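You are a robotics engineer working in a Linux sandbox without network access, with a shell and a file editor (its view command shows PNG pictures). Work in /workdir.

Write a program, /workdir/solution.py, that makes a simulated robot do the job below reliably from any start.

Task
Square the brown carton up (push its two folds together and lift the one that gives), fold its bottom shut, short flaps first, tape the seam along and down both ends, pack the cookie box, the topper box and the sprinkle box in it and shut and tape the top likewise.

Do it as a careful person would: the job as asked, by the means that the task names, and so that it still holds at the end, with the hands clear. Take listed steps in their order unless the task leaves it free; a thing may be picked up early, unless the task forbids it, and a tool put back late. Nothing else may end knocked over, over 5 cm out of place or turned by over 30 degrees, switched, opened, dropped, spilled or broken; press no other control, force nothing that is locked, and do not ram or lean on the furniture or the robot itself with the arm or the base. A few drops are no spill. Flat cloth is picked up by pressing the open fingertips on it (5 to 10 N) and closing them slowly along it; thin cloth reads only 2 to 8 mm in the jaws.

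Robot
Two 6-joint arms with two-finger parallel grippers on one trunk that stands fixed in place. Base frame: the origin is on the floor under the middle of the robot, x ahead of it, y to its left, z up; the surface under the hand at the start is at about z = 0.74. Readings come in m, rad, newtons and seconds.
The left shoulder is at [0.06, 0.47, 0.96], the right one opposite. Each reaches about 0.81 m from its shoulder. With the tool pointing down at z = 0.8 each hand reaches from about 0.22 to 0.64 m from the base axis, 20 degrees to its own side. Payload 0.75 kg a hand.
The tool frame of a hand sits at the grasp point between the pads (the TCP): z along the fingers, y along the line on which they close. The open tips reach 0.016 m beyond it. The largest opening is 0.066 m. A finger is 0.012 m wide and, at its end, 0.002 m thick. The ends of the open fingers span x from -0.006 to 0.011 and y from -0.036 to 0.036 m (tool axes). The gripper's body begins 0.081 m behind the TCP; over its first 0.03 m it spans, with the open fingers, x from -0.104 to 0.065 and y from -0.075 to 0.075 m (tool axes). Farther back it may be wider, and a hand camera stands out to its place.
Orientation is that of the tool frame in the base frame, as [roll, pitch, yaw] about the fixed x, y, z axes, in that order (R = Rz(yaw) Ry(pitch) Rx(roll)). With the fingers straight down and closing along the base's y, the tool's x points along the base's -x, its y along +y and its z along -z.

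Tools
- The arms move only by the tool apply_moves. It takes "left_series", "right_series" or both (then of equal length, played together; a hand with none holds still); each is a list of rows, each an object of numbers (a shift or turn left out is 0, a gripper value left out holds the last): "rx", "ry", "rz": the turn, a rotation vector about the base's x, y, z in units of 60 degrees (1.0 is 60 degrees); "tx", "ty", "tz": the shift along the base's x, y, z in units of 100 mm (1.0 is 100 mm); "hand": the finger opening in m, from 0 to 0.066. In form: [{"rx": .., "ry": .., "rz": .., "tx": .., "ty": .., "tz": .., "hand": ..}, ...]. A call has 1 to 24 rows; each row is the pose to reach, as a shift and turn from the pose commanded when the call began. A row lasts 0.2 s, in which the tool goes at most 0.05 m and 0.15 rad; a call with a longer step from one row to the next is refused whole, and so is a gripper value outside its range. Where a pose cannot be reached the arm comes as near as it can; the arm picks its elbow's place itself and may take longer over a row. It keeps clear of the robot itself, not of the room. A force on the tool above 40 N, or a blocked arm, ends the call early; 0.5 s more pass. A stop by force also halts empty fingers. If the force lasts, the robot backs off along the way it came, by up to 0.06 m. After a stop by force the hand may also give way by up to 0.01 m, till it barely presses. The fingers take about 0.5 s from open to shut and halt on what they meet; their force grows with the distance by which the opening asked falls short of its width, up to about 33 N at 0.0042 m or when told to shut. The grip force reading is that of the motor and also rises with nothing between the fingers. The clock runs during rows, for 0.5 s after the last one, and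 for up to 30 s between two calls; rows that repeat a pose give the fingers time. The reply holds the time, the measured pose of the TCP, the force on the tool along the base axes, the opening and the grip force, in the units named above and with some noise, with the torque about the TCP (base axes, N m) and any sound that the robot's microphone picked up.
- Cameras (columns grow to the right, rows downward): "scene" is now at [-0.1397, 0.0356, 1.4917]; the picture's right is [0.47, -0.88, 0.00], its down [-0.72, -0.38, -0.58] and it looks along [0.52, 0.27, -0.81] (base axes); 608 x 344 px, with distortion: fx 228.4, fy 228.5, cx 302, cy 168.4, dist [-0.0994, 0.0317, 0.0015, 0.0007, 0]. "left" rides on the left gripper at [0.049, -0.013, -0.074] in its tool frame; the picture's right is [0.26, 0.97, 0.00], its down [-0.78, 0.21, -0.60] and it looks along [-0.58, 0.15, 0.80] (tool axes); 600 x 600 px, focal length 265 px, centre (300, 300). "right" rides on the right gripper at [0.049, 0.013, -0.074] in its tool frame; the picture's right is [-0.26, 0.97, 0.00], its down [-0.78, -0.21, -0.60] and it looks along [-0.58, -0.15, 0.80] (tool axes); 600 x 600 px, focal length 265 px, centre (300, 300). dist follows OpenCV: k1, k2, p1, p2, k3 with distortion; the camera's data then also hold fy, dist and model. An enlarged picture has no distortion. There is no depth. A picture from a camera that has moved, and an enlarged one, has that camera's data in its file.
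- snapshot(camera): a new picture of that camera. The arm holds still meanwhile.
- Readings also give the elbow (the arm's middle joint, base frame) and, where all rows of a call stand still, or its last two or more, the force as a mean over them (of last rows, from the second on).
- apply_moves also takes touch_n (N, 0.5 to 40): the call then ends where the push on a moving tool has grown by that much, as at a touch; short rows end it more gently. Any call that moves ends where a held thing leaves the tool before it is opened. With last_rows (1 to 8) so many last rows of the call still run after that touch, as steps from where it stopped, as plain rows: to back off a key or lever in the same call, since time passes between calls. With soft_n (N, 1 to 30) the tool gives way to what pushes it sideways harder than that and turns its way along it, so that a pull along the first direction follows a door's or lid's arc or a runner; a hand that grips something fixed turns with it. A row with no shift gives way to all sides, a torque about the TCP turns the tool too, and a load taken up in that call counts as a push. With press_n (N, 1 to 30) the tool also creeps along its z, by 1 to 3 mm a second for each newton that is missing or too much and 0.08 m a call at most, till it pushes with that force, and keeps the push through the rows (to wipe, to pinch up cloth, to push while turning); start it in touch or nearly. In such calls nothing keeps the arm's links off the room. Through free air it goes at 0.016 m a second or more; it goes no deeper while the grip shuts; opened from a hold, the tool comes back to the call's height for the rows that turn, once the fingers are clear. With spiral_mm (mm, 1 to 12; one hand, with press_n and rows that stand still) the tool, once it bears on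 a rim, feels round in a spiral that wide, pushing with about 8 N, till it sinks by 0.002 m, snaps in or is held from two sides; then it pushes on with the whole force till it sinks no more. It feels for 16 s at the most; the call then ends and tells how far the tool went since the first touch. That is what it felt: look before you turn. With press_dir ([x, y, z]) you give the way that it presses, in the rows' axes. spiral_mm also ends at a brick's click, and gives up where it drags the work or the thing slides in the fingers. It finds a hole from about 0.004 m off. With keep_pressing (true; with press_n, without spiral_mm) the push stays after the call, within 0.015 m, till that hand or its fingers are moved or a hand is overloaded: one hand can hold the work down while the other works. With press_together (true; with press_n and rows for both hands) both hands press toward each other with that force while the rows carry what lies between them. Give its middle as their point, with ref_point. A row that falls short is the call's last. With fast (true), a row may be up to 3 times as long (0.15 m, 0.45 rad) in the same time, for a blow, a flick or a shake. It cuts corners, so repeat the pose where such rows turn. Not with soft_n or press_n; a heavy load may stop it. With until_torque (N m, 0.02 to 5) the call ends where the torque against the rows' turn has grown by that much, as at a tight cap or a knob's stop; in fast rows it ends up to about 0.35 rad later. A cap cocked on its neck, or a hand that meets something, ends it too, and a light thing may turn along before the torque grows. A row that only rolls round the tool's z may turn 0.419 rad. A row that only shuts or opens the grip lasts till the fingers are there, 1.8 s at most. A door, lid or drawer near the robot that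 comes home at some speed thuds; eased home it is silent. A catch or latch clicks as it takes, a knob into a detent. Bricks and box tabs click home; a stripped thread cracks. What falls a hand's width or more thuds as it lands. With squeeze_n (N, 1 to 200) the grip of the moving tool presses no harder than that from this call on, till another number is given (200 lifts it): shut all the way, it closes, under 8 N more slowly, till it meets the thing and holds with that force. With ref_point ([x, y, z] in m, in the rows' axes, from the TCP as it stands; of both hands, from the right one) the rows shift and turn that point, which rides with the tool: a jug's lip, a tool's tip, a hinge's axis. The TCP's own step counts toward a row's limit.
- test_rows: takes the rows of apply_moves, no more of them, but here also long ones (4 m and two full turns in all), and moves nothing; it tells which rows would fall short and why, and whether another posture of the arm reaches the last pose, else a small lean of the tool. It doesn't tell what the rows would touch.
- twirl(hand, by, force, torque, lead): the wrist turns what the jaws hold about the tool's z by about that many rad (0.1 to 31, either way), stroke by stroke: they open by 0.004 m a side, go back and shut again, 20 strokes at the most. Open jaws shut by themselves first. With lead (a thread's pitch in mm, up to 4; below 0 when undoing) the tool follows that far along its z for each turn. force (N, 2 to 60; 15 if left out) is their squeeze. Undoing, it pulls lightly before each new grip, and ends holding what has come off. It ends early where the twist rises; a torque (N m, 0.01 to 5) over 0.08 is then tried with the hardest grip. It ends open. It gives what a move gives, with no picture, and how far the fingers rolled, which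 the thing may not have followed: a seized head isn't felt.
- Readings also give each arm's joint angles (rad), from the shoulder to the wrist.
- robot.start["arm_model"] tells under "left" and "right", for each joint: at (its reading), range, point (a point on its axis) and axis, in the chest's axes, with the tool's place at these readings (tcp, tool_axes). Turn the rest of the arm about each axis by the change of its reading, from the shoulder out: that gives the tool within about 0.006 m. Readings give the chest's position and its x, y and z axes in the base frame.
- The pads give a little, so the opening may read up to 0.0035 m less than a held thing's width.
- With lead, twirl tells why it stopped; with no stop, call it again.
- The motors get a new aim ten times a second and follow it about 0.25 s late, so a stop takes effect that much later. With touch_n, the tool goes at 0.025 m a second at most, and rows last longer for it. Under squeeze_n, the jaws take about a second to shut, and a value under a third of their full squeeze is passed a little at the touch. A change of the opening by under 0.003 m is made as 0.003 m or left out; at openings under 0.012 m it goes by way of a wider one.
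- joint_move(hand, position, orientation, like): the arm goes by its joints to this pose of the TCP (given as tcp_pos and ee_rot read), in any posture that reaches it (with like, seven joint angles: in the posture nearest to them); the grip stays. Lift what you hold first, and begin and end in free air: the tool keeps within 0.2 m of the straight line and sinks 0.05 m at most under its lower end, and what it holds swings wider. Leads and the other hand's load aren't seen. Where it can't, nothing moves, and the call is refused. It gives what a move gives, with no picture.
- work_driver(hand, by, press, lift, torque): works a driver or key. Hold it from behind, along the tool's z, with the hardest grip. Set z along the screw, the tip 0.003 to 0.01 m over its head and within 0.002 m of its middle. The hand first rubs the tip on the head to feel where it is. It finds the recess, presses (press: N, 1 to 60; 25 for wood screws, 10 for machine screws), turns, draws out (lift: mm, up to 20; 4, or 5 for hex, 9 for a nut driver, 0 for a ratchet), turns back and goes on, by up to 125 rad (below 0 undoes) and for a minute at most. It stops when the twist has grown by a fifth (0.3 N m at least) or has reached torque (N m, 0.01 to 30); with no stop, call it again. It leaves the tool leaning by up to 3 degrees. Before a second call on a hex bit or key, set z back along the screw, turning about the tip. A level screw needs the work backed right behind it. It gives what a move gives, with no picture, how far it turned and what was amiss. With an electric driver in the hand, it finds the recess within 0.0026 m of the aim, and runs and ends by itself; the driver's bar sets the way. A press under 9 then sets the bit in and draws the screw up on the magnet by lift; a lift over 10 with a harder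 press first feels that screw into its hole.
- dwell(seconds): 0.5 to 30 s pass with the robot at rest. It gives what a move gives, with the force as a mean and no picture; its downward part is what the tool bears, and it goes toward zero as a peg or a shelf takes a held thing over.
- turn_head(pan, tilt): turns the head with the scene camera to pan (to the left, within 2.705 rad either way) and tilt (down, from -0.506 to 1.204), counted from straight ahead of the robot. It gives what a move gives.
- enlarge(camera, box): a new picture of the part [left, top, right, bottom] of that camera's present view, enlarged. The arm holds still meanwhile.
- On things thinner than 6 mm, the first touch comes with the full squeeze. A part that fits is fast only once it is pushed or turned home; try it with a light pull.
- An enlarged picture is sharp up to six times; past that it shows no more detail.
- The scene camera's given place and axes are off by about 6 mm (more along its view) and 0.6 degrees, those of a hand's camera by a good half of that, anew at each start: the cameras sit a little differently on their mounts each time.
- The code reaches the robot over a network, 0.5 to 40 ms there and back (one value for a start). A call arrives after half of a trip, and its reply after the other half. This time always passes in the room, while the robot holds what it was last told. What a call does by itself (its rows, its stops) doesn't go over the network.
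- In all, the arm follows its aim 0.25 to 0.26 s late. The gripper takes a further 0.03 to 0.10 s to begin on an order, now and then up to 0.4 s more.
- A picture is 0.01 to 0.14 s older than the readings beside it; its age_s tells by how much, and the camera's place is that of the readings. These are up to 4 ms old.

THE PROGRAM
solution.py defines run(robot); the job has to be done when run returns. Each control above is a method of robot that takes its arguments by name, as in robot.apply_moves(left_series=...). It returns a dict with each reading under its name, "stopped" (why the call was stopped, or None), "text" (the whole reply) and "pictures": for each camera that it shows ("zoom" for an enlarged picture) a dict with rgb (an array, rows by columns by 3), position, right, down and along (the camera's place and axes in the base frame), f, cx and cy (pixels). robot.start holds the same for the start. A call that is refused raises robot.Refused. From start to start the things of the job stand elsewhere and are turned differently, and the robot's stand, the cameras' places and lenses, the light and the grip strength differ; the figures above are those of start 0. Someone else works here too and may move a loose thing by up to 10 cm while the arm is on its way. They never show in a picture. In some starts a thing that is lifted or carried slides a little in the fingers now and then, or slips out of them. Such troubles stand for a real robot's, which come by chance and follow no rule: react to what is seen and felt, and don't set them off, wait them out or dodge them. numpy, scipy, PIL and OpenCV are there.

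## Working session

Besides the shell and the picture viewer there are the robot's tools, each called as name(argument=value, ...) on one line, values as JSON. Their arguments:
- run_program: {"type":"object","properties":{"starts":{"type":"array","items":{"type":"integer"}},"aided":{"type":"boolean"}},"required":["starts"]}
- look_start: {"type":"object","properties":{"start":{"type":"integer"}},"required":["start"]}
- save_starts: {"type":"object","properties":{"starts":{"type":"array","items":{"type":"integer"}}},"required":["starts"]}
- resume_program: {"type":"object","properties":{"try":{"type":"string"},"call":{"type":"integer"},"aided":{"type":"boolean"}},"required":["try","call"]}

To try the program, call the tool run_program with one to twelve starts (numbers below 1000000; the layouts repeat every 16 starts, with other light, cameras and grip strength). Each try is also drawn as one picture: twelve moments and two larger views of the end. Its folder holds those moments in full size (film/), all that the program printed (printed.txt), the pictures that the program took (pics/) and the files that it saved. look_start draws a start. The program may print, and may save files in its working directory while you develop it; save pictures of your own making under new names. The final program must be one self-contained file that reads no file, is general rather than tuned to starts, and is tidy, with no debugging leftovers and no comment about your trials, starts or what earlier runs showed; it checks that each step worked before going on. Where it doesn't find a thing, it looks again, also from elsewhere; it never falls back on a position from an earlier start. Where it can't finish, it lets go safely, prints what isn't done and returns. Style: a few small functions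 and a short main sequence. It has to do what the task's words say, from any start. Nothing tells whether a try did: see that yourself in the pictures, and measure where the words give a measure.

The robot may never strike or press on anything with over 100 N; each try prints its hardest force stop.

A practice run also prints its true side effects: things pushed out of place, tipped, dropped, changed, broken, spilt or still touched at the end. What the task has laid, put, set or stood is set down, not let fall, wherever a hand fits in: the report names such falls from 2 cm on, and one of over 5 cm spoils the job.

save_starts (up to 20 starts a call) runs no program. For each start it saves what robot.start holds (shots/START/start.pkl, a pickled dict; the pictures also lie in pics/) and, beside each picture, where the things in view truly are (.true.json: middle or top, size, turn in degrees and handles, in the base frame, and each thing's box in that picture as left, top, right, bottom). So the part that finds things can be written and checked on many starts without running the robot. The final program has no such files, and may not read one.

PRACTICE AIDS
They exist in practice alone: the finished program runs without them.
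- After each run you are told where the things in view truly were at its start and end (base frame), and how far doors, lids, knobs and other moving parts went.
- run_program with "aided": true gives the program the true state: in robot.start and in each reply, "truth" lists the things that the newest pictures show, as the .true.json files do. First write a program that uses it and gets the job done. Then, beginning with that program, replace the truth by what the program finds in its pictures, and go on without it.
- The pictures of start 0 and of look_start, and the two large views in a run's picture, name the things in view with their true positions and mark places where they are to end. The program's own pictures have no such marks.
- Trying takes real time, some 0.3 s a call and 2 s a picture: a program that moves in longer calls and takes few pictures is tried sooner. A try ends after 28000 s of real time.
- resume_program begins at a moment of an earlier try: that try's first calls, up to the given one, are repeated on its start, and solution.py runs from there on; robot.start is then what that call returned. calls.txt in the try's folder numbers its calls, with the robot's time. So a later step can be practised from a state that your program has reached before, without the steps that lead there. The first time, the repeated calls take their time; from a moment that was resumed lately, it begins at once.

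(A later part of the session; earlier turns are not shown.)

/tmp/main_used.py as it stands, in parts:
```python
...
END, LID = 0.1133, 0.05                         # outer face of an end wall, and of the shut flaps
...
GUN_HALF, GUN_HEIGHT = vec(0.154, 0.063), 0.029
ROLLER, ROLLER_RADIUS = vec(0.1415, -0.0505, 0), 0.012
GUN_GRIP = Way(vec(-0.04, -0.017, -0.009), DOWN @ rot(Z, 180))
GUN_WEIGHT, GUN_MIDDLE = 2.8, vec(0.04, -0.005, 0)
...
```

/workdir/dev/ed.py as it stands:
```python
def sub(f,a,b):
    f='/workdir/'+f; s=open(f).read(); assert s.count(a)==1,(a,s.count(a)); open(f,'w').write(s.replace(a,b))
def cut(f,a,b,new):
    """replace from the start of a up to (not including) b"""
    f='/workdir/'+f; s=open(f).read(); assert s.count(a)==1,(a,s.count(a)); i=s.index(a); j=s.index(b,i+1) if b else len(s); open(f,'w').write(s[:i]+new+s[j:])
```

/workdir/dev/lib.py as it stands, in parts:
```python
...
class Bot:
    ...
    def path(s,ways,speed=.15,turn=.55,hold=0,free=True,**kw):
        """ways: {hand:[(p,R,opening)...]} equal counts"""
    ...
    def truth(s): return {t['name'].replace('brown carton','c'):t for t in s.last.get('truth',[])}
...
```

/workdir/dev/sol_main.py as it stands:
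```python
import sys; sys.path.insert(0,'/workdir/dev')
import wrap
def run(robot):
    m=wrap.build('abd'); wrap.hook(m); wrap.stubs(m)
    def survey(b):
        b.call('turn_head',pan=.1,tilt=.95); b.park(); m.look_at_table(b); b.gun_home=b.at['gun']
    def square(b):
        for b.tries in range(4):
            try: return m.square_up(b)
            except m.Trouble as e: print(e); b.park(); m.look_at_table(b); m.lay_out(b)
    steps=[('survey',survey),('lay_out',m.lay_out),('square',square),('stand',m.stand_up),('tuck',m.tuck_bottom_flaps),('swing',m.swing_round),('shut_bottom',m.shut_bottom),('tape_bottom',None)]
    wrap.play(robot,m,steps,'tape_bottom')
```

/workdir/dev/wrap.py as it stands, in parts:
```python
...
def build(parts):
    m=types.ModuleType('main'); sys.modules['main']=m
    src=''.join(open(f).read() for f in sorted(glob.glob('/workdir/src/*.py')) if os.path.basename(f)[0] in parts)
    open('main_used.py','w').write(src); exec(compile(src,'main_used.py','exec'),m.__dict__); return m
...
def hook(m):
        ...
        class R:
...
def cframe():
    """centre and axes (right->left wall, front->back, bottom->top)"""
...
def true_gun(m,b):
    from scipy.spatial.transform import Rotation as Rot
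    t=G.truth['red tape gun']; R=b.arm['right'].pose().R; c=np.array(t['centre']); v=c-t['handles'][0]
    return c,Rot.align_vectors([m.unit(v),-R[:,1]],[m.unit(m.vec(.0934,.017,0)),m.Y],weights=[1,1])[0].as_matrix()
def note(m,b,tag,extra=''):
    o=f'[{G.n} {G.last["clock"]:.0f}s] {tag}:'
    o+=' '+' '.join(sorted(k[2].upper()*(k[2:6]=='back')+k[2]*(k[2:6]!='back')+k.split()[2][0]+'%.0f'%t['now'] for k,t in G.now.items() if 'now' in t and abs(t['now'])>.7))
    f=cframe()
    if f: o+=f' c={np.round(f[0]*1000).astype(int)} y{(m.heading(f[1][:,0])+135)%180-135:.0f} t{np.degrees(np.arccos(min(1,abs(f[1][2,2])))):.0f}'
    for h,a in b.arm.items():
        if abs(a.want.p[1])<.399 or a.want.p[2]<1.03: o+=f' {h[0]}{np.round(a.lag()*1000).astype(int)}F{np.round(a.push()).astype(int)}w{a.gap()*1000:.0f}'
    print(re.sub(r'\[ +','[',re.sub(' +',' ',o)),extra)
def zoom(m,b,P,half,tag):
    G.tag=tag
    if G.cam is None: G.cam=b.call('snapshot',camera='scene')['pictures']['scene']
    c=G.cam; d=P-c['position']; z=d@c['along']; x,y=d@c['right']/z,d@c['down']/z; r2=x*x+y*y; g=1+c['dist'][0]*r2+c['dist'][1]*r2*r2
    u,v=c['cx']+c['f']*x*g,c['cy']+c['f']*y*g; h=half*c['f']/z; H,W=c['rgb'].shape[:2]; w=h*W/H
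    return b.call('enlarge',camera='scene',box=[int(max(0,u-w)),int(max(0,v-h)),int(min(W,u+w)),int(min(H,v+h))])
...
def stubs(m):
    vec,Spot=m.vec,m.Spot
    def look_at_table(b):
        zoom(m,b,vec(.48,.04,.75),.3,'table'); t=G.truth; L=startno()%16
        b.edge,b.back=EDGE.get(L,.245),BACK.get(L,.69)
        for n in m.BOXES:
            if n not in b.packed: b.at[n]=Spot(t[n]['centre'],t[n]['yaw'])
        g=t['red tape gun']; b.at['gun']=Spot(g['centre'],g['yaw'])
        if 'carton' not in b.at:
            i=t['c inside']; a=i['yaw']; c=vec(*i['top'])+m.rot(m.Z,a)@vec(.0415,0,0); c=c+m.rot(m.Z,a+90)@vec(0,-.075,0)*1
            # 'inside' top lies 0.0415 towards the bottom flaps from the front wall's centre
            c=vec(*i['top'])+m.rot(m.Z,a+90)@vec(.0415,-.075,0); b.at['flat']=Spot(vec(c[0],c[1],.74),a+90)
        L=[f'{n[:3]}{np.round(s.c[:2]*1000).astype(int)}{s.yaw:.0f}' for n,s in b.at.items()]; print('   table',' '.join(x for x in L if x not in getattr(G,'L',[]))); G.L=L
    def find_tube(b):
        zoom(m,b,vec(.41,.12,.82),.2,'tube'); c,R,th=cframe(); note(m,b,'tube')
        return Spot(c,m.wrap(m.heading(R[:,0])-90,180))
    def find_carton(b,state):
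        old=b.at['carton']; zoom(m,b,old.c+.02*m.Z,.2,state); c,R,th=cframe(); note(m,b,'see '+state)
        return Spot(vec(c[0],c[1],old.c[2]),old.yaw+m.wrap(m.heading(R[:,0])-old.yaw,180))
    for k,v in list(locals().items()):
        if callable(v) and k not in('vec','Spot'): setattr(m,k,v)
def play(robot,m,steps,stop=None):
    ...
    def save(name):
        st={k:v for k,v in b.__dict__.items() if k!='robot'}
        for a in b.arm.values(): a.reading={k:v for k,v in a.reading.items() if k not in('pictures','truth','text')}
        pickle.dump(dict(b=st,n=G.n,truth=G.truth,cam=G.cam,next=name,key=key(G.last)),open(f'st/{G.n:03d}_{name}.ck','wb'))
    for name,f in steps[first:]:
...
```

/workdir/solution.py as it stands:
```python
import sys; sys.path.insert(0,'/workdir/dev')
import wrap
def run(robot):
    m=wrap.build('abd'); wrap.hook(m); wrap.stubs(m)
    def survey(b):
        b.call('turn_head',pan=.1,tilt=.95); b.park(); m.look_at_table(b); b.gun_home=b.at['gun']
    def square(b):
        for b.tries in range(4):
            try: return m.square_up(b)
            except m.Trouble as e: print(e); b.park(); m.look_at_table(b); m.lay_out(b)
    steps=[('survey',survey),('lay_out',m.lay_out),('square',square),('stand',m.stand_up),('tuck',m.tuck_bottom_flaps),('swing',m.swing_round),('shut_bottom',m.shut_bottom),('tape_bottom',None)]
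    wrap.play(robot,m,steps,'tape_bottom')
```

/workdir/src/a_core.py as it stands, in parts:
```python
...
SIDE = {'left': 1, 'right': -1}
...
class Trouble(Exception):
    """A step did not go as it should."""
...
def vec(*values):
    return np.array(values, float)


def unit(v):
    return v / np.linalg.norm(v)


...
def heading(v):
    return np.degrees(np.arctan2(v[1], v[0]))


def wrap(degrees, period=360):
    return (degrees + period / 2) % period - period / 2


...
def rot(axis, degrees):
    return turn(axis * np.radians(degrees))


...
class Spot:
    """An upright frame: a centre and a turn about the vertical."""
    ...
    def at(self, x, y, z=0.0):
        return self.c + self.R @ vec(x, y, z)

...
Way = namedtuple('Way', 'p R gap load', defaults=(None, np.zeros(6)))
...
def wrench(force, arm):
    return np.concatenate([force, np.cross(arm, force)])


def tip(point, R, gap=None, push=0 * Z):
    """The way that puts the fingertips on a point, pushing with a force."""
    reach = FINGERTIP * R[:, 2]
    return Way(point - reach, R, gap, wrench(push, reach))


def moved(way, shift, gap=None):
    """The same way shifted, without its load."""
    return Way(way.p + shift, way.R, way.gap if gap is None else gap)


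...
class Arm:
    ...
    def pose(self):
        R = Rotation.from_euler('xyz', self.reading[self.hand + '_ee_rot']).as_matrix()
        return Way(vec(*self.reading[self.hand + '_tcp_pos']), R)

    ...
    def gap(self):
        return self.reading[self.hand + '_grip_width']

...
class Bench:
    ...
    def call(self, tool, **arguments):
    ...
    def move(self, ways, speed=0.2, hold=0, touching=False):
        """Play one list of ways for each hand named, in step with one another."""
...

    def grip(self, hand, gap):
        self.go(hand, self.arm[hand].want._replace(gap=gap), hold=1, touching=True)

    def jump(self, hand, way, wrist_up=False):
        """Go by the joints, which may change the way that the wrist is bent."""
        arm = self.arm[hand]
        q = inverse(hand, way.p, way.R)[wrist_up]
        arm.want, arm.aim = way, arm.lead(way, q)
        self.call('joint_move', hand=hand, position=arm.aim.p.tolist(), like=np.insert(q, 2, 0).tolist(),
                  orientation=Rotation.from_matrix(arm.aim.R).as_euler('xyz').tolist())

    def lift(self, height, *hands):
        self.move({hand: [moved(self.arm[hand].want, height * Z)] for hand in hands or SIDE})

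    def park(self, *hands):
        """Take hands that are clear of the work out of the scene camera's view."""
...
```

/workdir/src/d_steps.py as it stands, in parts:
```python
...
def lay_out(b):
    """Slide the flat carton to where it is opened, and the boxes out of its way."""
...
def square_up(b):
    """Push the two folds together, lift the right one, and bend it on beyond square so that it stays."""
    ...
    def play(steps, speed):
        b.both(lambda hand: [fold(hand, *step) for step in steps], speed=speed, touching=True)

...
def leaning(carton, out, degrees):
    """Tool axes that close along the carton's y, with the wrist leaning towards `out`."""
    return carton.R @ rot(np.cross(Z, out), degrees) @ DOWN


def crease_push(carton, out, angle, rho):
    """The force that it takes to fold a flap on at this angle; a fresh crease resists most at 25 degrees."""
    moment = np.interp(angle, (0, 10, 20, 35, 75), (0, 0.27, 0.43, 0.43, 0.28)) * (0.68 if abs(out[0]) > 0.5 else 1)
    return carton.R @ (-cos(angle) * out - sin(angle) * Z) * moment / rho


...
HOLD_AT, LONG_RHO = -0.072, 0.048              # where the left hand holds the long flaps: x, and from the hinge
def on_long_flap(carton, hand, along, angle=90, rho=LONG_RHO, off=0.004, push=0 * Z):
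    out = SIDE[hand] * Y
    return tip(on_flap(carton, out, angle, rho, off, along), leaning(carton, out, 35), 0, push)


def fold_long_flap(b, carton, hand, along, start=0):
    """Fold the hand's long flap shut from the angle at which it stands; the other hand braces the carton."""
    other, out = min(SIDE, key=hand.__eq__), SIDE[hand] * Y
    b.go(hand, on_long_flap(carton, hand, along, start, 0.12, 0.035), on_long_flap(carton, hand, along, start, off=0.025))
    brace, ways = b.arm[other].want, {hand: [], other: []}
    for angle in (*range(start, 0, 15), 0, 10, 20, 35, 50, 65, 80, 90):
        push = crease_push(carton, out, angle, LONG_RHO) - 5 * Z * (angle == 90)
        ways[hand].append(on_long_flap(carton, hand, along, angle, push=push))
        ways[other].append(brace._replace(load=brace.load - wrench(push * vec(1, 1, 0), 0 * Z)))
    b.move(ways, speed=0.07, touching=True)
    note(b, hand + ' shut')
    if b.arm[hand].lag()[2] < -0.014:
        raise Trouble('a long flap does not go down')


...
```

```bash
cd /workdir; grep -n -A22 "^def rearing" dev/lib.py; grep -n "^GRIP" dev/lib.py; cat runs/032_start11/solution.py; cat runs/033_start11/printed.txt | cut -c1-150; sed -n '/def run/,$p' runs/037_start11/solution.py | cut -c1-260; ls runs/037_start11/pics runs/036_start11/pics
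```

```text
255:def rearing(P0,yaw,steps=((0,7,0),(12,15,.15),(24,35,.5),(32,65,1))):
256-    """tool poses that stand the gun up on its nose, which stays on the table"""
257-    out=[]; foot=A(P0)+rot(Z,yaw)@(ROLLER-.029*Z)
258-    for pitch,roll,k in steps:
259-        G=rot(Z,yaw+k*(-15-yaw))@rot(Y,pitch)@rot(X,roll); low=.012*np.hypot(G[2,0],G[2,1])
260-        out.append(holding(GRIP,foot+Z*(low-.002),G,ROLLER-.029*Z))
261-    return out
254:GRIP=(A(-.04,-.017,-.009),DOWN@RZ)
import sys; sys.path.insert(0,'/workdir/dev')
from lib import *
def run(robot):
    b=resume(robot,29,92); b.n=93; h='right'
    c,a=standing(b); Q=rot(Z,a); d=-Q@X; l=Q@Y
    def look(tag,cam=False):
        b.auto(); cg,G=true_gun(b); r=cg+G@ROLLER-standing(b)[0]; g=true_grip(b)
        print(b.n,tag,'roller s,l,z',np.round(A(r@d,r@l,r[2])*1000,1),'beta %.0f'%-deg(rv(g[1]@GRIP[1].T))[1],'Tq %.2f'%(A(b.r['right_wrist_torque'])@l),b.r['right_grip_width'],b.r['right_ft_force'],b.r.get('heard'))
        if cam: b.snap('left')
    b.go('left',F=-Z*13,free=False)
    W=rearing(A(.452,-.321,.769),10); p,R=W[0]
    b.go(h,g=.04); b.jump(h,p+.12*Z,R,True); b.go(h,p+.04*Z); b.go(h); b.go(h,p); b.go(h)
    b.grip(h,0,hold=2); look('held')
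    b.path({h:[w+(None,1.5*Z) for w in W[1:]]},free=False); look('reared'); b.snap()
    P=lambda s,z,psi,F=(0,0,0): holding(g,c+d*s+Z*z,gunpose(d,psi))+(None,A(F)+2.5*Z)
    g=GRIP; p,R,_,F=P(-.14,.04,-10)
    b.path({h:[(p+A(-.03,-.15,0),R,None,F),P(-.14,.04,-8)]}); look('hanging',1); b.snap(); b.snap('right')
    g=true_grip(b); print(g[0],deg(rv(g[1]@GRIP[1].T)))
    b.go(h,*P(-.135,-.005,-8)); b.go(h); look('before')
    b.path({h:[P(-.1255,-.005,-8),P(-.1255,-.005,-8,d*2)]},speed=.03,free=False); look('on wall')
    for z,F in((.005,2),(.015,3),(.025,4),(.035,4),(.045,4)):
        b.path({h:[P(-.1255,z,-8,d*F)]},speed=.03,free=False); look('up %d'%F)
    b.path({h:[P(-.125,.057,-8,d*4),P(-.118,.064,-8,d*3),P(-.105,.064,-8,d*2)]},speed=.03,free=False); look('corner',1)
    for s,F in((-.09,2),(-.075,4),(-.06,6),(-.04,8)):
        b.path({h:[P(s,.062,-5,d*1-Z*F)]},speed=.04,free=False); look('top %d'%F,F>7)
    b.zoom(c+.06*Z,.17)
[-0.0346 -0.0316 -0.005 ] [ 0.0023 -2.008   0.1331]
109 before roller s,l,z [-134.6   -4.4   -6.5] beta 1 Tq -0.02 0.0219 [8.5, 4.6, -6.1] None
110 on wall roller s,l,z [-127.1   -2.4   -8.6] beta 2 Tq -0.22 0.0219 [8.8, 3.3, -6.2] None
111 up 2 roller s,l,z [-126.9    3.2    8.5] beta 2 Tq -0.17 0.0219 [2.1, -0.6, -8.5] None
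112 up 3 roller s,l,z [-125.9    3.5   17.4] beta 2 Tq -0.26 0.0219 [2.5, -0.4, -8.6] None
113 up 4 roller s,l,z [-126.2    3.4   27.8] beta 2 Tq -0.37 0.0219 [3.5, 1.0, -8.5] None
114 up 4 roller s,l,z [-126.6    4.7   36.5] beta 2 Tq -0.44 0.0219 [3.3, -0.5, -7.6] None
115 up 4 roller s,l,z [-123.8    8.8   51.2] beta 3 Tq -0.25 0.0219 [1.9, -0.4, -7.4] None
116 corner roller s,l,z [-99.2   3.6  62.4] beta 2 Tq 0.10 0.0219 [9.3, 4.2, -3.5] None
118 top 2 roller s,l,z [-88.1   1.5  62.6] beta 2 Tq 0.17 0.0219 [8.0, 3.3, -1.9] None
   !! 119 {'heard': 'rip'}
119 top 4 roller s,l,z [-72.5   1.9  61.6] beta 2 Tq 0.26 0.0219 [7.0, 3.4, -1.2] rip
120 top 6 roller s,l,z [-58.6   0.8  61.5] beta 2 Tq 0.29 0.0219 [6.9, 3.9, 1.6] None
   !! 121 {'heard': 'rip'}
121 top 8 roller s,l,z [-38.3  -1.3  60.9] beta 2 Tq 0.37 0.0219 [6.4, 3.9, 2.1] rip
def run(robot):
    b=resume(robot,35,137); h='right'
    c,a=standing(b); Q=rot(Z,a); d=-Q@X; l=Q@Y
    def look(tag,cam=False):
        b.auto(); cg,G=true_gun(b); r=cg+G@ROLLER-standing(b)[0]; g=true_grip(b)
        print(b.n,tag,'roller s,l,z',np.round(A(r@d,r@l,r[2])*1000,1),'beta %.0f'%-deg(rv(g[1]@GRIP[1].T))[1],'Tq %.2f'%(A(b.r['right_wrist_torque'])@l),b.r['right_grip_width'],b.r['right_ft_force'])
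        if cam: b.zoom(c+.05*Z,.16)
    P=lambda s,z,psi,F=(0,0,0): holding(g,c+d*s+Z*z,gunpose(d,psi))+(None,A(F)+2.5*Z)
    g=true_grip(b)
    tq=lambda:round(A(b.r['right_wrist_torque'])@l,2)
    b.path({h:[P(.135,.03,62)]},speed=.03,free=False,hold=3); print('free',tq())
    b.path({h:[P(.131,.03,62)]},speed=.03,free=False,hold=3); print('free',tq())
    for F in np.arange(0,9,.5):
        b.path({h:[P(.1253,.03-F*.001,62,-d*F)]},speed=.03,free=False,hold=3); print(F,tq(),b.r.get('heard'),end='; ')
        if b.r.get('heard'): break
    print()
    b.path({h:[P(.14,.01,62)]},speed=.03,free=False,hold=3); print('free',tq())
    b.path({h:[P(.14,.01,35)]},speed=.03,free=False,hold=3)
    for s in(.135,.13,.125,.12): b.path({h:[P(s,.01,35,-d*3)]},speed=.03,free=False,hold=1); look('blade')
runs/036_start11/pics:
194_scene.json
194_scene.png
195_zoom.json
195_zoom.pngls: cannot access 'runs/037_start11/pics': No such file or directory
```

```bash
cd /workdir; cd dev; python - <<'E'
from ed import *
sub('src/a_core.py','''    def grip(self, hand, gap):''','''    def braced(self, hand, *ways, **how):
        """Move one hand while the other, where it is, takes up the level part of the push."""
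        other = min(SIDE, key=hand.__eq__)
        still = self.arm[other].want
        self.move({hand: ways, other: [still._replace(load=vec(*-way.load[:2], *still.load[2:])) for way in ways]},
                  touching=True, **how)

    def grip(self, hand, gap):''')
cut('src/d_steps.py',"    other, out = min(SIDE, key=hand.__eq__), SIDE[hand] * Y","    note(b, hand + ' shut')",'''    b.go(hand, on_long_flap(carton, hand, along, start, 0.12, 0.035), on_long_flap(carton, hand, along, start, off=0.025))
    ways = [on_long_flap(carton, hand, along, angle, push=crease_push(carton, SIDE[hand] * Y, angle, LONG_RHO))
            for angle in (*range(start, 0, 15), 0, 10, 20, 35, 50, 65, 80)]
    b.braced(hand, *ways, on_long_flap(carton, hand, along, push=-11 * Z), speed=0.07)
''')
open('/workdir/src/e_tape.py','w').write('''

# ---------------------------------------------------------------- taping

def holding_gun(point, yaw, pitch, roll=90, push=0 * Z, weight=GUN_WEIGHT):
    """The way of the right hand that puts the gun's roller on a point."""
    G = rot(Z, yaw) @ rot(Y, pitch) @ rot(X, roll)
    reach = G @ (ROLLER - GUN_GRIP.p)
    load = wrench(push, reach) + wrench(weight * Z, G @ (GUN_MIDDLE - GUN_GRIP.p))
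    return Way(point - reach, G @ GUN_GRIP.R, None, load)


def rearing(gun):
    """Ways that stand the lying gun up on its nose, so that its weight does not twist it in the fingers."""
    ways = []
    for pitch, roll, share in ((0, 7, 0), (12, 15, 0.15), (24, 35, 0.5), (32, 65, 1)):
        yaw = gun.yaw + share * wrap(-15 - gun.yaw)
        axle = rot(Z, yaw) @ rot(Y, pitch) @ rot(X, roll) @ Z
        rise = ROLLER_RADIUS * np.hypot(*axle[:2]) - 0.002 - GUN_HEIGHT
        ways.append(holding_gun(gun.at(*ROLLER + rise * Z) + GUN_HEIGHT * axle, yaw, pitch, roll, weight=1.5 * (pitch > 0)))
    return ways


def hanging(carton, lean):
    """The gun in the air beside the carton, on its way there and back."""
    return holding_gun(vec(*carton.at(0.13, -0.17)[:2], carton.c[2] + 0.11), carton.yaw, 90 - lean)


def fetch_gun(b):
    ways = rearing(find_gun(b))
    b.grip('right', 0.05)
    b.jump('right', moved(ways[0], 0.12 * Z), wrist_up=True)
    b.go('right', moved(ways[0], 0.045 * Z))
    b.go('right', ways[0], speed=0.08)
    b.go('right', ways[0]._replace(gap=0), hold=3, touching=True)
    note(b, 'gun gripped')
    if not 0.017 < b.arm['right'].gap() < 0.026:
        raise Trouble('the handle of the gun is not between the fingers')
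    b.go('right', *ways[1:], speed=0.12, touching=True)
    note(b, 'reared')


def return_gun(b):
    ways = rearing(b.gun_home)[::-1]
    b.go('right', ways[0]._replace(p=ways[0].p + 0.1 * Z), ways[0]._replace(p=ways[0].p + 0.03 * Z))
    b.go('right', *ways, speed=0.08, touching=True)
    b.grip('right', 0.05)
    b.lift(0.12, 'right')
    b.park('right')


class Roller:
    """Steers the gun's roller in the plane of the seam, by stops (x, z, lean of the gun)."""

    def __init__(self, b, carton):
        self.b, self.carton, self.shift, self.stop = b, carton, np.zeros(3), None

    def go(self, *stops, push=0 * Z, speed=0.1):
        ways = []
        for stop in np.array(stops, float):
            last = stop if self.stop is None else self.stop
            for x, z, lean in np.linspace(last, stop, 2 + int(abs(stop[2] - last[2]) / 12))[1:]:
                ways.append(holding_gun(self.carton.at(*vec(x, 0, z) + self.shift), self.carton.yaw, 90 - lean,
                                        push=self.carton.R @ push))
            self.stop = stop
        self.b.braced('right', *ways, speed=speed)

    def lag(self):
        want, now = self.b.arm['right'].want, self.b.arm['right'].pose()
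        reach = GUN_GRIP.R.T @ (ROLLER - GUN_GRIP.p)
        return (want.p + want.R @ reach - now.p - now.R @ reach) @ self.carton.R

    def settle(self, push):
        """Move the aim to where the roller is along the push, so that only the push bears on it. Tells how far."""
        ahead = -self.lag() @ unit(push)
        self.shift += ahead * unit(push)
        return ahead

    def feel(self, push):
        """Creep along the push till the carton answers it."""
        for _ in range(10):
            self.go(self.stop, push=push, speed=0.05)
            if self.settle(push) < 0.002:
                return
        raise Trouble('the roller does not meet the carton')

    def roll(self, *stops, push):
        for stop in stops:
            self.go(stop, push=push, speed=0.04)
            self.settle(push)
            note(self.b, 'roll', self)

    def centre(self):
        """Bring the roller into the plane of the seam, by sight."""
        self.shift[1] -= find_roller(self.b, self.carton)


OUTSIDE, ABOVE, LEG = END + ROLLER_RADIUS, LID + ROLLER_RADIUS, -0.01      # the roller's x at a wall, its z on top and lowest
FAR_LEAN, NEAR_LEAN, WALL_PUSH, TOP_PUSH = -52, 80, 7.5, 8.0


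def tape_far_end(roller):
    roller.go((OUTSIDE + 0.035, ABOVE + 0.04, 0), (OUTSIDE + 0.025, ABOVE, FAR_LEAN), speed=0.15)
    roller.centre()
    roller.go((OUTSIDE + 0.025, LEG, FAR_LEAN))
    roller.shift[0] += 0.02
    roller.stop[0] = OUTSIDE
    roller.feel(-3 * X)
    roller.roll(*[(OUTSIDE, z, FAR_LEAN) for z in (LEG, 0.01, 0.03)], push=-WALL_PUSH * X)
    roller.go((OUTSIDE, LID + 0.006, FAR_LEAN), push=-WALL_PUSH * X, speed=0.04)
    note(roller.b, 'far top', roller)


def tape_along(roller):
    b, carton = roller.b, roller.carton
    roller.go((OUTSIDE - 0.004, ABOVE + 0.014, FAR_LEAN + 10), (END - 0.012, ABOVE + 0.014, 0))
    roller.shift[2] += 0.014
    roller.stop[1] = ABOVE
    roller.feel(-TOP_PUSH * Z)
    roller.go((END + 0.006, ABOVE, 0), push=-TOP_PUSH * Z, speed=0.04)
    roller.roll(*[(x, ABOVE, 0) for x in (0.08, 0.04, 0.005)], push=-TOP_PUSH * Z)
    b.go('left', moved(b.arm['left'].want, 0.02 * Z), moved(b.arm['left'].want, carton.R @ vec(-0.03, 0.17, 0.07), 0.04))
    roller.roll(*[(x, ABOVE, 8) for x in (-0.04, -0.085)], push=-TOP_PUSH * Z)
    roller.go((-END - 0.006, ABOVE, 8), push=-TOP_PUSH * Z, speed=0.04)
    note(b, 'near top', roller)


def steady(carton, up=0.0, push=0 * Z):
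    """The left hand on the far half of the taped flaps, its open fingers in line with the seam."""
    return tip(carton.at(0.045, 0.012, LID + up), leaning(carton, Y, 50) @ rot(Z, 90), 0.04, push)


def tape_near_end(roller):
    b = roller.b
    roller.go((-END + 0.015, ABOVE + 0.016, 8), (-END + 0.015, ABOVE + 0.016, NEAR_LEAN))
    roller.shift[2] += 0.016
    roller.stop[1] = ABOVE
    roller.feel(-3 * Z)
    roller.go((-END, ABOVE + 0.008, NEAR_LEAN), (-OUTSIDE - 0.025, ABOVE + 0.005, NEAR_LEAN), (-OUTSIDE - 0.025, LID - 0.004, NEAR_LEAN))
    roller.centre()
    roller.shift[0] -= 0.02
    roller.stop[0] = -OUTSIDE
    roller.feel(3 * X)
    roller.roll(*[(-OUTSIDE, z, NEAR_LEAN) for z in (LID - 0.004, 0.03, 0.01, LEG)], push=WALL_PUSH * X)
    roller.go((-OUTSIDE - 0.012, LEG, NEAR_LEAN), (-OUTSIDE - 0.025, LEG, 30))
    roller.shift[0] -= 0.02
    roller.stop[0] = -OUTSIDE - 0.005
    roller.feel(4 * X)
    note(b, 'cut', roller)
    roller.go((-OUTSIDE - 0.04, LEG, 30), (-OUTSIDE - 0.04, ABOVE + 0.05, 30))
''')
sub('dev/wrap.py',"    print(re.sub(r'\\[ +','[',re.sub(' +',' ',o)),extra)","""    if hasattr(extra,'stop'):
        r=extra; c,G_=true_gun(m,b); f=cframe(); k=true_carton(m,r.carton); p=(c+G_@m.ROLLER-k.c)@k.R*1000; a=b.arm['right']; tq=np.dot(a.reading['right_wrist_torque'],k.R[:,1])
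        o=f'[{G.n}] {tag} {np.round(r.stop*(1000,1000,1)).astype(int)} true{np.round(p).astype(int)} cant{np.round(np.degrees(G_[:,2]@k.R)[[0,2]]).astype(int)} lag{np.round(r.lag()*1000).astype(int)} sh{np.round(r.shift*1000).astype(int)} Tq{tq:.2f} w{a.gap()*1000:.1f} c{np.round((k.c-r.carton.c)*1000).astype(int)}{k.yaw-r.carton.yaw:.0f} {b.heard[:4]}'; extra=''
    print(re.sub(r'\\[ +','[',re.sub(' +',' ',o)),extra)
def true_carton(m,old):
    f=cframe()
    if f is None: return old
    return m.Spot(f[0],old.yaw+m.wrap(m.heading(f[1][:,0])-old.yaw,180))""")
sub('dev/wrap.py',"    for k,v in list(locals().items()):","""    def find_gun(b):
        zoom(m,b,vec(.46,-.3,.77),.16,'gun'); g=G.truth['red tape gun']; return Spot(g['centre'],g['yaw'])
    def find_roller(b,carton):
        c,G_=true_gun(m,b); zoom(m,b,c+G_@m.ROLLER*.5,.17,'roller'); return (c+G_@m.ROLLER-carton.c)@carton.R[:,1]
    for k,v in list(locals().items()):""")
open('/workdir/dev/sol_main.py','w').write('''import sys; sys.path.insert(0,'/workdir/dev')
import wrap
def run(robot):
    m=wrap.build('abde'); wrap.hook(m); wrap.stubs(m); Z=m.Z
    def survey(b):
        b.call('turn_head',pan=.1,tilt=.95); b.park(); m.look_at_table(b); b.gun_home=b.at['gun']
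    def square(b):
        for b.tries in range(4):
            try: return m.square_up(b)
            except m.Trouble as e: print(e); b.park(); m.look_at_table(b); m.lay_out(b)
    def gun(b):
        c=b.at['carton']=m.find_carton(b,'held'); m.fetch_gun(b); w=b.arm['right'].want
        b.go('right',w._replace(p=w.p+.08*Z),m.hanging(c,10))
    def far(b): b.r=m.Roller(b,b.at['carton']); m.tape_far_end(b.r)
    def along(b): b.r.b=b; m.tape_along(b.r)
    def near(b):
        b.r.b=b; c=b.r.carton; b.go('left',m.steady(c,.05),m.steady(c,.015)); b.go('left',m.steady(c,0,-13*Z),speed=.06,touching=True)
        m.tape_near_end(b.r); b.go('right',m.hanging(c,30)); b.lift(.05,'left'); b.park('left'); m.return_gun(b); m.find_carton(b,'taped'); m.find_gun(b)
    steps=[('survey',survey),('lay_out',m.lay_out),('square',square),('stand',m.stand_up),('tuck',m.tuck_bottom_flaps),('swing',m.swing_round),('shut_bottom',m.shut_bottom),
      ('tape_bottom',gun),('far',far),('along',along),('near',near),('flip',None)]
    wrap.play(robot,m,steps,'flip')
''')
sub('dev/wrap.py',"        pickle.dump(dict(b=st,","        r=st.get('r')\n        if r: r.b=None\n        pickle.dump(dict(b=st,")
E
cd ..; cp dev/sol_main.py solution.py
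```

```text
(no output)
```

resume_program(try="runs/047_start11", call=55, aided=true)

```text
start 11: the program ran to its end; ended at 158 s after 34 calls; force stops 0; side effects: order carton left is still touched; order carton left top is still touched; tape gun is still touched; picture: runs/048_start11/film.png
truly, at the start (base frame, m): cookie box middle [0.619, 0.215, 0.759], turned -132.0 degrees; brown carton inside top [0.381, 0.14, 0.818], turned -90.0 degrees; topper box middle [0.625, 0.426, 0.757], turned 88.0 degrees; sprinkle box middle [0.505, -0.179, 0.758], turned 169.0 degrees; brown carton back bottom flap middle [0.337, -0.01, 0.751], turned to 0.0 degrees (shut 90.0, open 0.0); brown carton back wall middle [0.423, -0.01, 0.751], turned to 178.0 degrees (shut 90.0, open 0.0); brown carton front bottom flap middle [0.337, 0.14, 0.742], turned to 0.0 degrees (shut 90.0, open 0.0); brown carton left bottom flap middle [0.341, 0.175, 0.748], turned to 0.0 degrees (shut 90.0, open 0.0); brown carton back top flap middle [0.509, -0.01, 0.751], turned to 0.0 degrees (shut 90.0, open 0.0); brown carton left wall middle [0.423, 0.175, 0.748], turned to 2.0 degrees (shut 90.0, open 0.0); brown carton front top flap middle [0.509, 0.14, 0.742], turned to 0.0 degrees (shut 90.0, open 0.0); brown carton left top flap middle [0.505, 0.175, 0.748], turned to 0.0 degrees (shut 90.0, open 0.0); red tape gun middle [0.452, -0.321, 0.769], turned 10.0 degrees
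truly, at the end (base frame, m): brown carton middle [0.289, -0.005, 0.863], turned 3.0 degrees; cookie box middle [0.619, 0.215, 0.759], turned -132.0 degrees; brown carton inside top [0.285, 0.072, 0.906], turned 3.0 degrees; topper box middle [0.625, 0.426, 0.757], turned 88.0 degrees; sprinkle box middle [0.505, -0.179, 0.758], turned 169.0 degrees; red tape gun middle [0.375, 0.011, 0.994], turned 26.0 degrees; brown carton right bottom flap middle [0.362, 0.078, 0.905], turned to 94.5 degrees (shut 90.0, open 0.0); brown carton right wall middle [0.4, 0.078, 0.864], turned to 87.4 degrees (shut 90.0, open 0.0); brown carton front bottom flap middle [0.287, 0.033, 0.911], turned to 90.4 degrees (shut 90.0, open 0.0); brown carton back bottom flap middle [0.289, 0.111, 0.912], turned to 90.2 degrees (shut 90.0, open 0.0); brown carton left bottom flap middle [0.214, 0.067, 0.905], turned to 93.8 degrees (shut 90.0, open 0.0); brown carton back wall middle [0.287, 0.149, 0.864], turned to 92.6 degrees (shut 90.0, open 0.0); brown carton right top flap middle [0.399, 0.078, 0.781], turned to 0.1 degrees (shut 90.0, open 0.0); brown carton left wall middle [0.176, 0.067, 0.864], turned to 87.4 degrees (shut 90.0, open 0.0); brown carton back top flap middle [0.287, 0.15, 0.778], turned to 0.0 degrees (shut 90.0, open 0.0); brown carton left top flap middle [0.176, 0.067, 0.781], turned to 0.4 degrees (shut 90.0, open 0.0)
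truly, parts that move: brown carton back bottom flap turns from 90 (shut) to 0 (open) degrees: 0 at the start, -1.5 to 90.5 on the way, 90.2 at the end; brown carton back wall turns from 90 (shut) to 0 (open) degrees: 178 at the start, 45 to 178 on the way, 92.6 at the end; brown carton front bottom flap turns from 90 (shut) to 0 (open) degrees: 0 at the start, -1.4 to 90.5 on the way, 90.4 at the end; brown carton left bottom flap turns from 90 (shut) to 0 (open) degrees: 0 at the start, -2.8 to 155.6 on the way, 93.8 at the end; brown carton back top flap turns from 90 (shut) to 0 (open) degrees: 0 at the start, -1.2 to 2.4 on the way, 0 at the end; brown carton left wall turns from 90 (shut) to 0 (open) degrees: 2 at the start, 2 to 135 on the way, 87.4 at the end; brown carton front top flap turns from 90 (shut) to 0 (open) degrees: 0 at the start, 0 to 8.1 on the way, 8 at the end; brown carton left top flap turns from 90 (shut) to 0 (open) degrees: 0 at the start, 0 to 0.4 on the way, 0.4 at the end
resumed 047_start11/st/055_tape_bottom.ck 0.00
== tape_bottom call 55 t=108 rt=243
[56 108s] see held: Bb88 Bt2 Bw88 fb90 ft1 lb94 lw92 rb95 c=[373 -2 865] y-26 t0 l[0 -1 -3]F[2 -3 -17]w60 
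[62 116s] gun gripped: Bb88 Bt2 Bw88 fb90 lb94 lw92 rb95 c=[372 -2 865] y-25 t1 l[0 -2 -3]F[2 -4 -17]w60 r[0 0 0]F[0 0 0]w23 
[63 120s] reared: Bb88 Bt2 Bw88 fb90 lb94 lw92 rb95 rw92 c=[373 -2 865] y-25 t1 l[0 -2 -3]F[2 -4 -17]w60 r[-1 1 2]F[-1 0 3]w22 
== far call 64 t=122 rt=286
[72] roll [125 -10 -52] true[127 -6 -15] cant[-2 -1] lag[1 2 2] sh[-15 -15 0] Tq-0.75 w22.1 c[0 1 0]-0  
[73] roll [125 10 -52] true[127 -3 4] cant[-3 -1] lag[1 3 2] sh[-16 -15 0] Tq-0.88 w22.1 c[0 1 0]-0 rip 
[74] roll [125 30 -52] true[126 -4 24] cant[-2 -1] lag[0 3 3] sh[-17 -15 0] Tq-0.85 w22.1 c[0 1 0]-0  
[75] far top [125 56 -52] true[105 5 65] cant[0 -2] lag[20 -5 -11] sh[-17 -15 0] Tq-0.09 w22.1 c[0 1 0]0 rip 
== along call 75 t=136 rt=325
[81] roll [80 62 0] true[121 -14 35] cant[-2 0] lag[-32 17 20] sh[-17 -15 -21] Tq-0.81 w23.0 c[-4 0 2]-0 rip 
[82] roll [40 62 0] true[109 -7 16] cant[-3 -3] lag[-44 17 19] sh[-17 -15 -40] Tq-1.20 w25.5 c[-5 0 2]0 rip 
[83] roll [5 62 0] true[107 -4 3] cant[-6 -5] lag[-63 17 15] sh[-17 -15 -55] Tq-1.79 w26.7 c[-12 1 0]2 rip 
[85] roll [-40 62 8] true[126 3 8] cant[-17 -34] lag[-37 11 16] sh[-17 -15 -71] Tq-0.86 w22.5 c[-86 86 0]26  
[86] roll [-85 62 8] true[121 15 16] cant[-17 -38] lag[-56 3 3] sh[-17 -15 -74] Tq-1.69 w24.2 c[-86 89 0]28  
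[87] near top [-119 62 8] true[120 20 20] cant[-19 -38] lag[-75 -6 -3] sh[-17 -15 -74] Tq-1.93 w25.5 c[-87 91 2]28  
== near call 87 t=155 rt=383
  !! 88 stopped in row 14 (right hand): the arm was blocked; the commanded pose is now the measured one {}
FAILED near Trouble('stopped in row 14 (right hand): the arm was blocked; the commanded pose is now the measured one') ['near:17', 'go:251', 'move:244', 'call:30']
[88 158s] fail: Bb90 Bw93 fb90 ft8 lb94 lw87 rb94 c=[288 72 864] y3 t0 l[0 0 0]F[0 0 0]w40 r[0 0 0]F[0 0 0]w25
```

```bash
cd /workdir; N=4 dev/m 2 1 "zoom"
```

```text
(no output)
```

View /workdir/v/a.png

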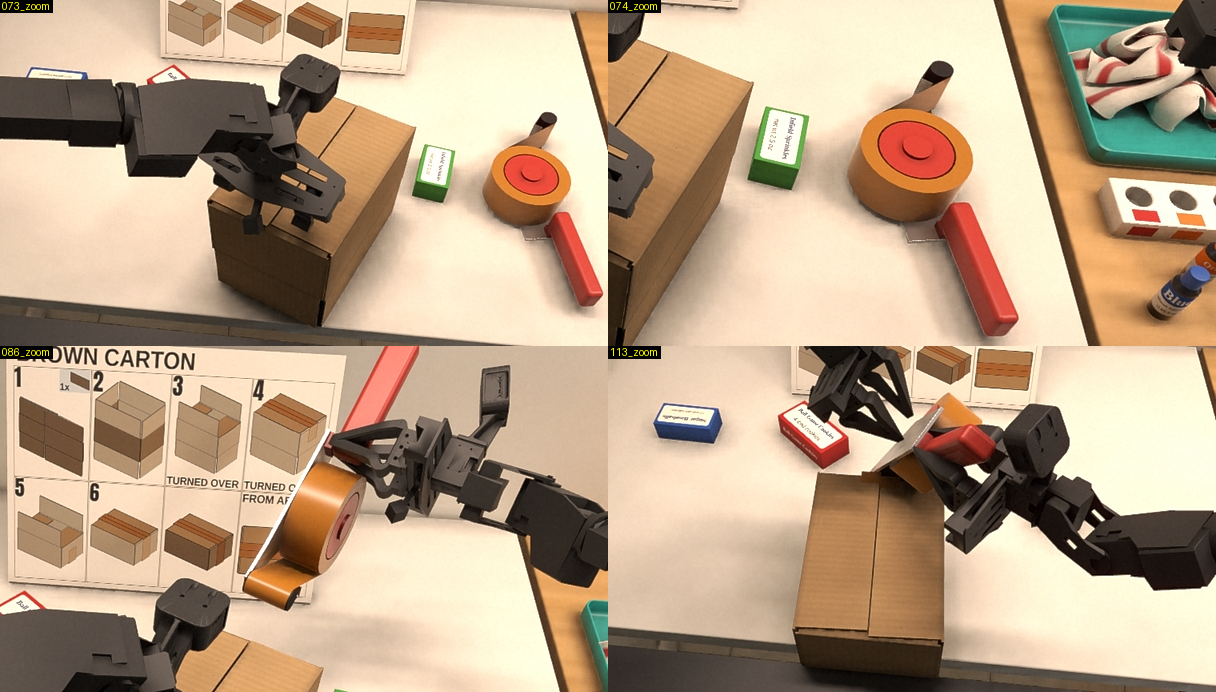

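```bash
cd /workdir; cd dev; python - <<'E'
from ed import *
sub('src/e_tape.py','''            self.settle(push)
            note(self.b, 'roll', self)''','''            note(self.b, 'roll', self)
            if abs(self.settle(push)) > 0.012:
                raise Trouble('the roller has left the face of the carton')''')
sub('src/e_tape.py','''    def feel(self, push):
        """Creep along the push till the carton answers it."""
''','''    def feel(self, push, gap):
        """Creep along the push till the carton answers it, which should be after the gap."""
        self.shift -= gap * unit(push)
        self.stop[:2] += gap * unit(push)[::2]
''')
cut('src/e_tape.py','def tape_far_end(roller):','def steady(','''def tape_far_end(roller):
    roller.go((OUTSIDE + 0.035, ABOVE + 0.04, 0), (OUTSIDE + 0.025, ABOVE, FAR_LEAN), speed=0.15)
    roller.centre()
    roller.go((OUTSIDE + 0.025, LEG, FAR_LEAN))
    roller.feel(-3 * X, 0.025)
    roller.roll(*[(OUTSIDE, z, FAR_LEAN) for z in (LEG, 0.01, 0.03)], push=-WALL_PUSH * X)
    roller.go((OUTSIDE, ABOVE, FAR_LEAN), push=-WALL_PUSH * X, speed=0.025)
    note(roller.b, 'far top', roller)


def tape_along(roller):
    b, carton = roller.b, roller.carton
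    roller.go((END - 0.008, ABOVE + 0.016, FAR_LEAN), (END - 0.012, ABOVE + 0.016, 0))
    roller.feel(-TOP_PUSH * Z, 0.016)
    roller.roll(*[(x, ABOVE, 0) for x in (0.08, 0.04, 0.005)], push=-TOP_PUSH * Z)
    b.go('left', moved(b.arm['left'].want, 0.02 * Z), moved(b.arm['left'].want, carton.R @ vec(-0.03, 0.17, 0.07), 0.04))
    roller.roll(*[(x, ABOVE, 8) for x in (-0.04, -0.085)], push=-TOP_PUSH * Z)
    roller.go((-END - 0.012, ABOVE, 8), push=-TOP_PUSH * Z, speed=0.03)
    note(b, 'near top', roller)


''')
cut('src/e_tape.py','def tape_near_end(roller):',None,'''def tape_near_end(roller):
    b = roller.b
    roller.go((-END + 0.03, ABOVE + 0.018, NEAR_LEAN))
    roller.feel(-3 * Z, 0.018)
    note(b, 'felt top', roller)
    roller.go((-END, ABOVE + 0.01, NEAR_LEAN), (-OUTSIDE - 0.025, ABOVE + 0.005, NEAR_LEAN), (-OUTSIDE - 0.025, LID - 0.006, NEAR_LEAN))
    roller.centre()
    roller.feel(3 * X, 0.025)
    roller.roll(*[(-OUTSIDE, z, NEAR_LEAN) for z in (LID - 0.006, 0.03, 0.01, LEG)], push=WALL_PUSH * X)
    roller.go((-OUTSIDE - 0.012, LEG, NEAR_LEAN), (-OUTSIDE - 0.025, LEG, 30))
    roller.feel(4 * X, 0.02)
    note(b, 'cut', roller)
    roller.go((-OUTSIDE - 0.04, LEG, 30), (-OUTSIDE - 0.04, ABOVE + 0.05, 30))
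''')
sub('dev/sol_main.py',"b.r.b=b; c=b.r.carton; b.go('left'","b.r.b=b; c=b.r.carton; b.r.go((-m.END-.012,m.ABOVE+.018,8),(-m.END,m.ABOVE+.018,40)); wrap.zoom(m,b,c.at(0,0,.05),.13,'top'); b.go('left'")
E
cd ..; cp dev/sol_main.py solution.py
```

```text
(no output)
```

resume_program(try="runs/048_start11", call=64, aided=true)

```text
start 11: the program ran to its end; ended at 204 s after 57 calls; force stops 0; side effects: none; picture: runs/049_start11/film.png
truly, at the start (base frame, m): cookie box middle [0.619, 0.215, 0.759], turned -132.0 degrees; brown carton inside top [0.381, 0.14, 0.818], turned -90.0 degrees; topper box middle [0.625, 0.426, 0.757], turned 88.0 degrees; sprinkle box middle [0.505, -0.179, 0.758], turned 169.0 degrees; brown carton back bottom flap middle [0.337, -0.01, 0.751], turned to 0.0 degrees (shut 90.0, open 0.0); brown carton back wall middle [0.423, -0.01, 0.751], turned to 178.0 degrees (shut 90.0, open 0.0); brown carton front bottom flap middle [0.337, 0.14, 0.742], turned to 0.0 degrees (shut 90.0, open 0.0); brown carton left bottom flap middle [0.341, 0.175, 0.748], turned to 0.0 degrees (shut 90.0, open 0.0); brown carton back top flap middle [0.509, -0.01, 0.751], turned to 0.0 degrees (shut 90.0, open 0.0); brown carton left wall middle [0.423, 0.175, 0.748], turned to 2.0 degrees (shut 90.0, open 0.0); brown carton front top flap middle [0.509, 0.14, 0.742], turned to 0.0 degrees (shut 90.0, open 0.0); brown carton left top flap middle [0.505, 0.175, 0.748], turned to 0.0 degrees (shut 90.0, open 0.0); red tape gun middle [0.452, -0.321, 0.769], turned 10.0 degrees
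truly, at the end (base frame, m): brown carton middle [0.34, -0.072, 0.864], turned -26.0 degrees; cookie box middle [0.619, 0.215, 0.759], turned -132.0 degrees; brown carton inside top [0.374, -0.003, 0.906], turned -26.0 degrees; topper box middle [0.625, 0.426, 0.757], turned 88.0 degrees; sprinkle box middle [0.505, -0.179, 0.758], turned 169.0 degrees; small dropper bottle middle [0.358, -0.529, 0.773], turned -115.0 degrees; small dropper bottle middle [0.398, -0.571, 0.773], turned -90.0 degrees; red tape gun middle [0.46, -0.33, 0.769], turned 9.0 degrees; small dropper bottle middle [0.358, -0.613, 0.773], turned -65.0 degrees; small dropper bottle middle [0.398, -0.655, 0.773], turned -115.0 degrees; brown carton front bottom flap middle [0.357, -0.038, 0.912], turned to 90.3 degrees (shut 90.0, open 0.0); brown carton back wall middle [0.403, 0.068, 0.864], turned to 87.7 degrees (shut 90.0, open 0.0); brown carton left bottom flap middle [0.306, 0.032, 0.905], turned to 94.7 degrees (shut 90.0, open 0.0); brown carton left wall middle [0.271, 0.048, 0.864], turned to 92.3 degrees (shut 90.0, open 0.0); brown carton back bottom flap middle [0.386, 0.034, 0.912], turned to 90.5 degrees (shut 90.0, open 0.0); small dropper bottle middle [0.358, -0.697, 0.773], turned -90.0 degrees
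truly, parts that move: brown carton back bottom flap turns from 90 (shut) to 0 (open) degrees: 0 at the start, 0 to 90.5 on the way, 90.5 at the end; brown carton back wall turns from 90 (shut) to 0 (open) degrees: 178 at the start, 87.6 to 178 on the way, 87.7 at the end; brown carton front bottom flap turns from 90 (shut) to 0 (open) degrees: 0 at the start, 0 to 90.4 on the way, 90.3 at the end; brown carton left bottom flap turns from 90 (shut) to 0 (open) degrees: 0 at the start, 0 to 94.7 on the way, 94.7 at the end; brown carton back top flap turns from 90 (shut) to 0 (open) degrees: 0 at the start, 0 to 2.4 on the way, 1.9 at the end; brown carton left wall turns from 90 (shut) to 0 (open) degrees: 2 at the start, 2 to 92.4 on the way, 92.3 at the end; brown carton front top flap turns from 90 (shut) to 0 (open) degrees: 0 at the start, 0 to 0.8 on the way, 0.4 at the end; brown carton left top flap turns from 90 (shut) to 0 (open) degrees: 0 at the start, 0 to 0 on the way, -0 at the end
resumed 048_start11/st/064_far.ck 0.40
== far call 64 t=122 rt=46
[73] roll [125 -10 -52] true[127 -7 -16] cant[-1 0] lag[2 1 2] sh[-12 -16 0] Tq-0.75 w21.9 c[0 1 0]-0  
[74] roll [125 10 -52] true[125 -7 2] cant[-2 -1] lag[2 4 2] sh[-14 -16 0] Tq-0.87 w22.3 c[0 1 0]-0  
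[75] roll [125 30 -52] true[127 -8 19] cant[-2 0] lag[1 4 3] sh[-16 -16 0] Tq-0.89 w22.3 c[0 1 0]-0 rip 
[76] far top [125 62 -52] true[95 7 66] cant[1 -2] lag[29 -9 -9] sh[-17 -16 0] Tq-0.03 w22.3 c[0 1 0]-0 rip 
== along call 76 t=137 rt=93
[81] roll [80 62 0] true[83 -10 61] cant[0 -1] lag[-9 4 0] sh[-17 -16 2] Tq0.21 w21.9 c[-1 1 0]-1 rip 
[82] roll [40 62 0] true[43 -9 61] cant[0 -1] lag[-8 3 -1] sh[-17 -16 2] Tq0.21 w21.9 c[-1 1 0]-1 rip 
[83] roll [5 62 0] true[8 -10 61] cant[0 -1] lag[-9 3 -1] sh[-17 -16 3] Tq0.19 w21.9 c[-1 1 0]-1 rip 
  !! 85 None {'heard': 'rip, rip'}
[85] roll [-40 62 8] true[-41 -10 62] cant[0 -1] lag[-7 4 -1] sh[-17 -16 3] Tq0.03 w21.9 c[-1 1 0]-1 rip, 
[86] roll [-85 62 8] true[-88 -11 62] cant[0 -1] lag[-6 4 0] sh[-17 -16 5] Tq0.07 w21.9 c[-1 1 0]-1 rip 
[87] near top [-125 62 8] true[-137 -11 52] cant[1 0] lag[0 4 9] sh[-17 -16 5] Tq0.12 w21.9 c[-1 1 0]-1  
== near call 87 t=155 rt=147
[95] felt top [-83 62 80] true[-96 0 62] cant[5 0] lag[-1 0 1] sh[-17 -16 8] Tq-0.47 w21.9 c[-1 1 0]-1  
[103] roll [-125 44 80] true[-125 -3 42] cant[5 0] lag[-1 1 1] sh[-3 -19 8] Tq0.70 w21.9 c[-1 1 0]-1 rip 
[104] roll [-125 30 80] true[-124 -6 32] cant[4 0] lag[0 1 -2] sh[-2 -19 8] Tq0.53 w21.9 c[-1 1 0]-1  
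[105] roll [-125 10 80] true[-124 -6 13] cant[4 0] lag[0 1 -3] sh[-2 -19 8] Tq0.61 w21.9 c[-1 1 0]-1 rip 
[106] roll [-125 -10 80] true[-124 -6 -6] cant[2 -1] lag[0 -2 -5] sh[-2 -19 8] Tq0.52 w21.9 c[-1 1 0]-1 rip 
[110] cut [-130 -10 30] true[-130 -12 -5] cant[1 -1] lag[-1 -2 -3] sh[-2 -19 8] Tq0.44 w21.9 c[-1 1 0]-1  
  !! 111 None {'heard': 'snap'}
[120 204s] see taped: Bb90 Bw88 fb90 lb95 lw92 c=[371 -2 864] y-27 t0 
stop before flip call 121
```

```bash
cd /workdir; N=5 dev/m 2 1 "zoom"
```

```text
(no output)
```

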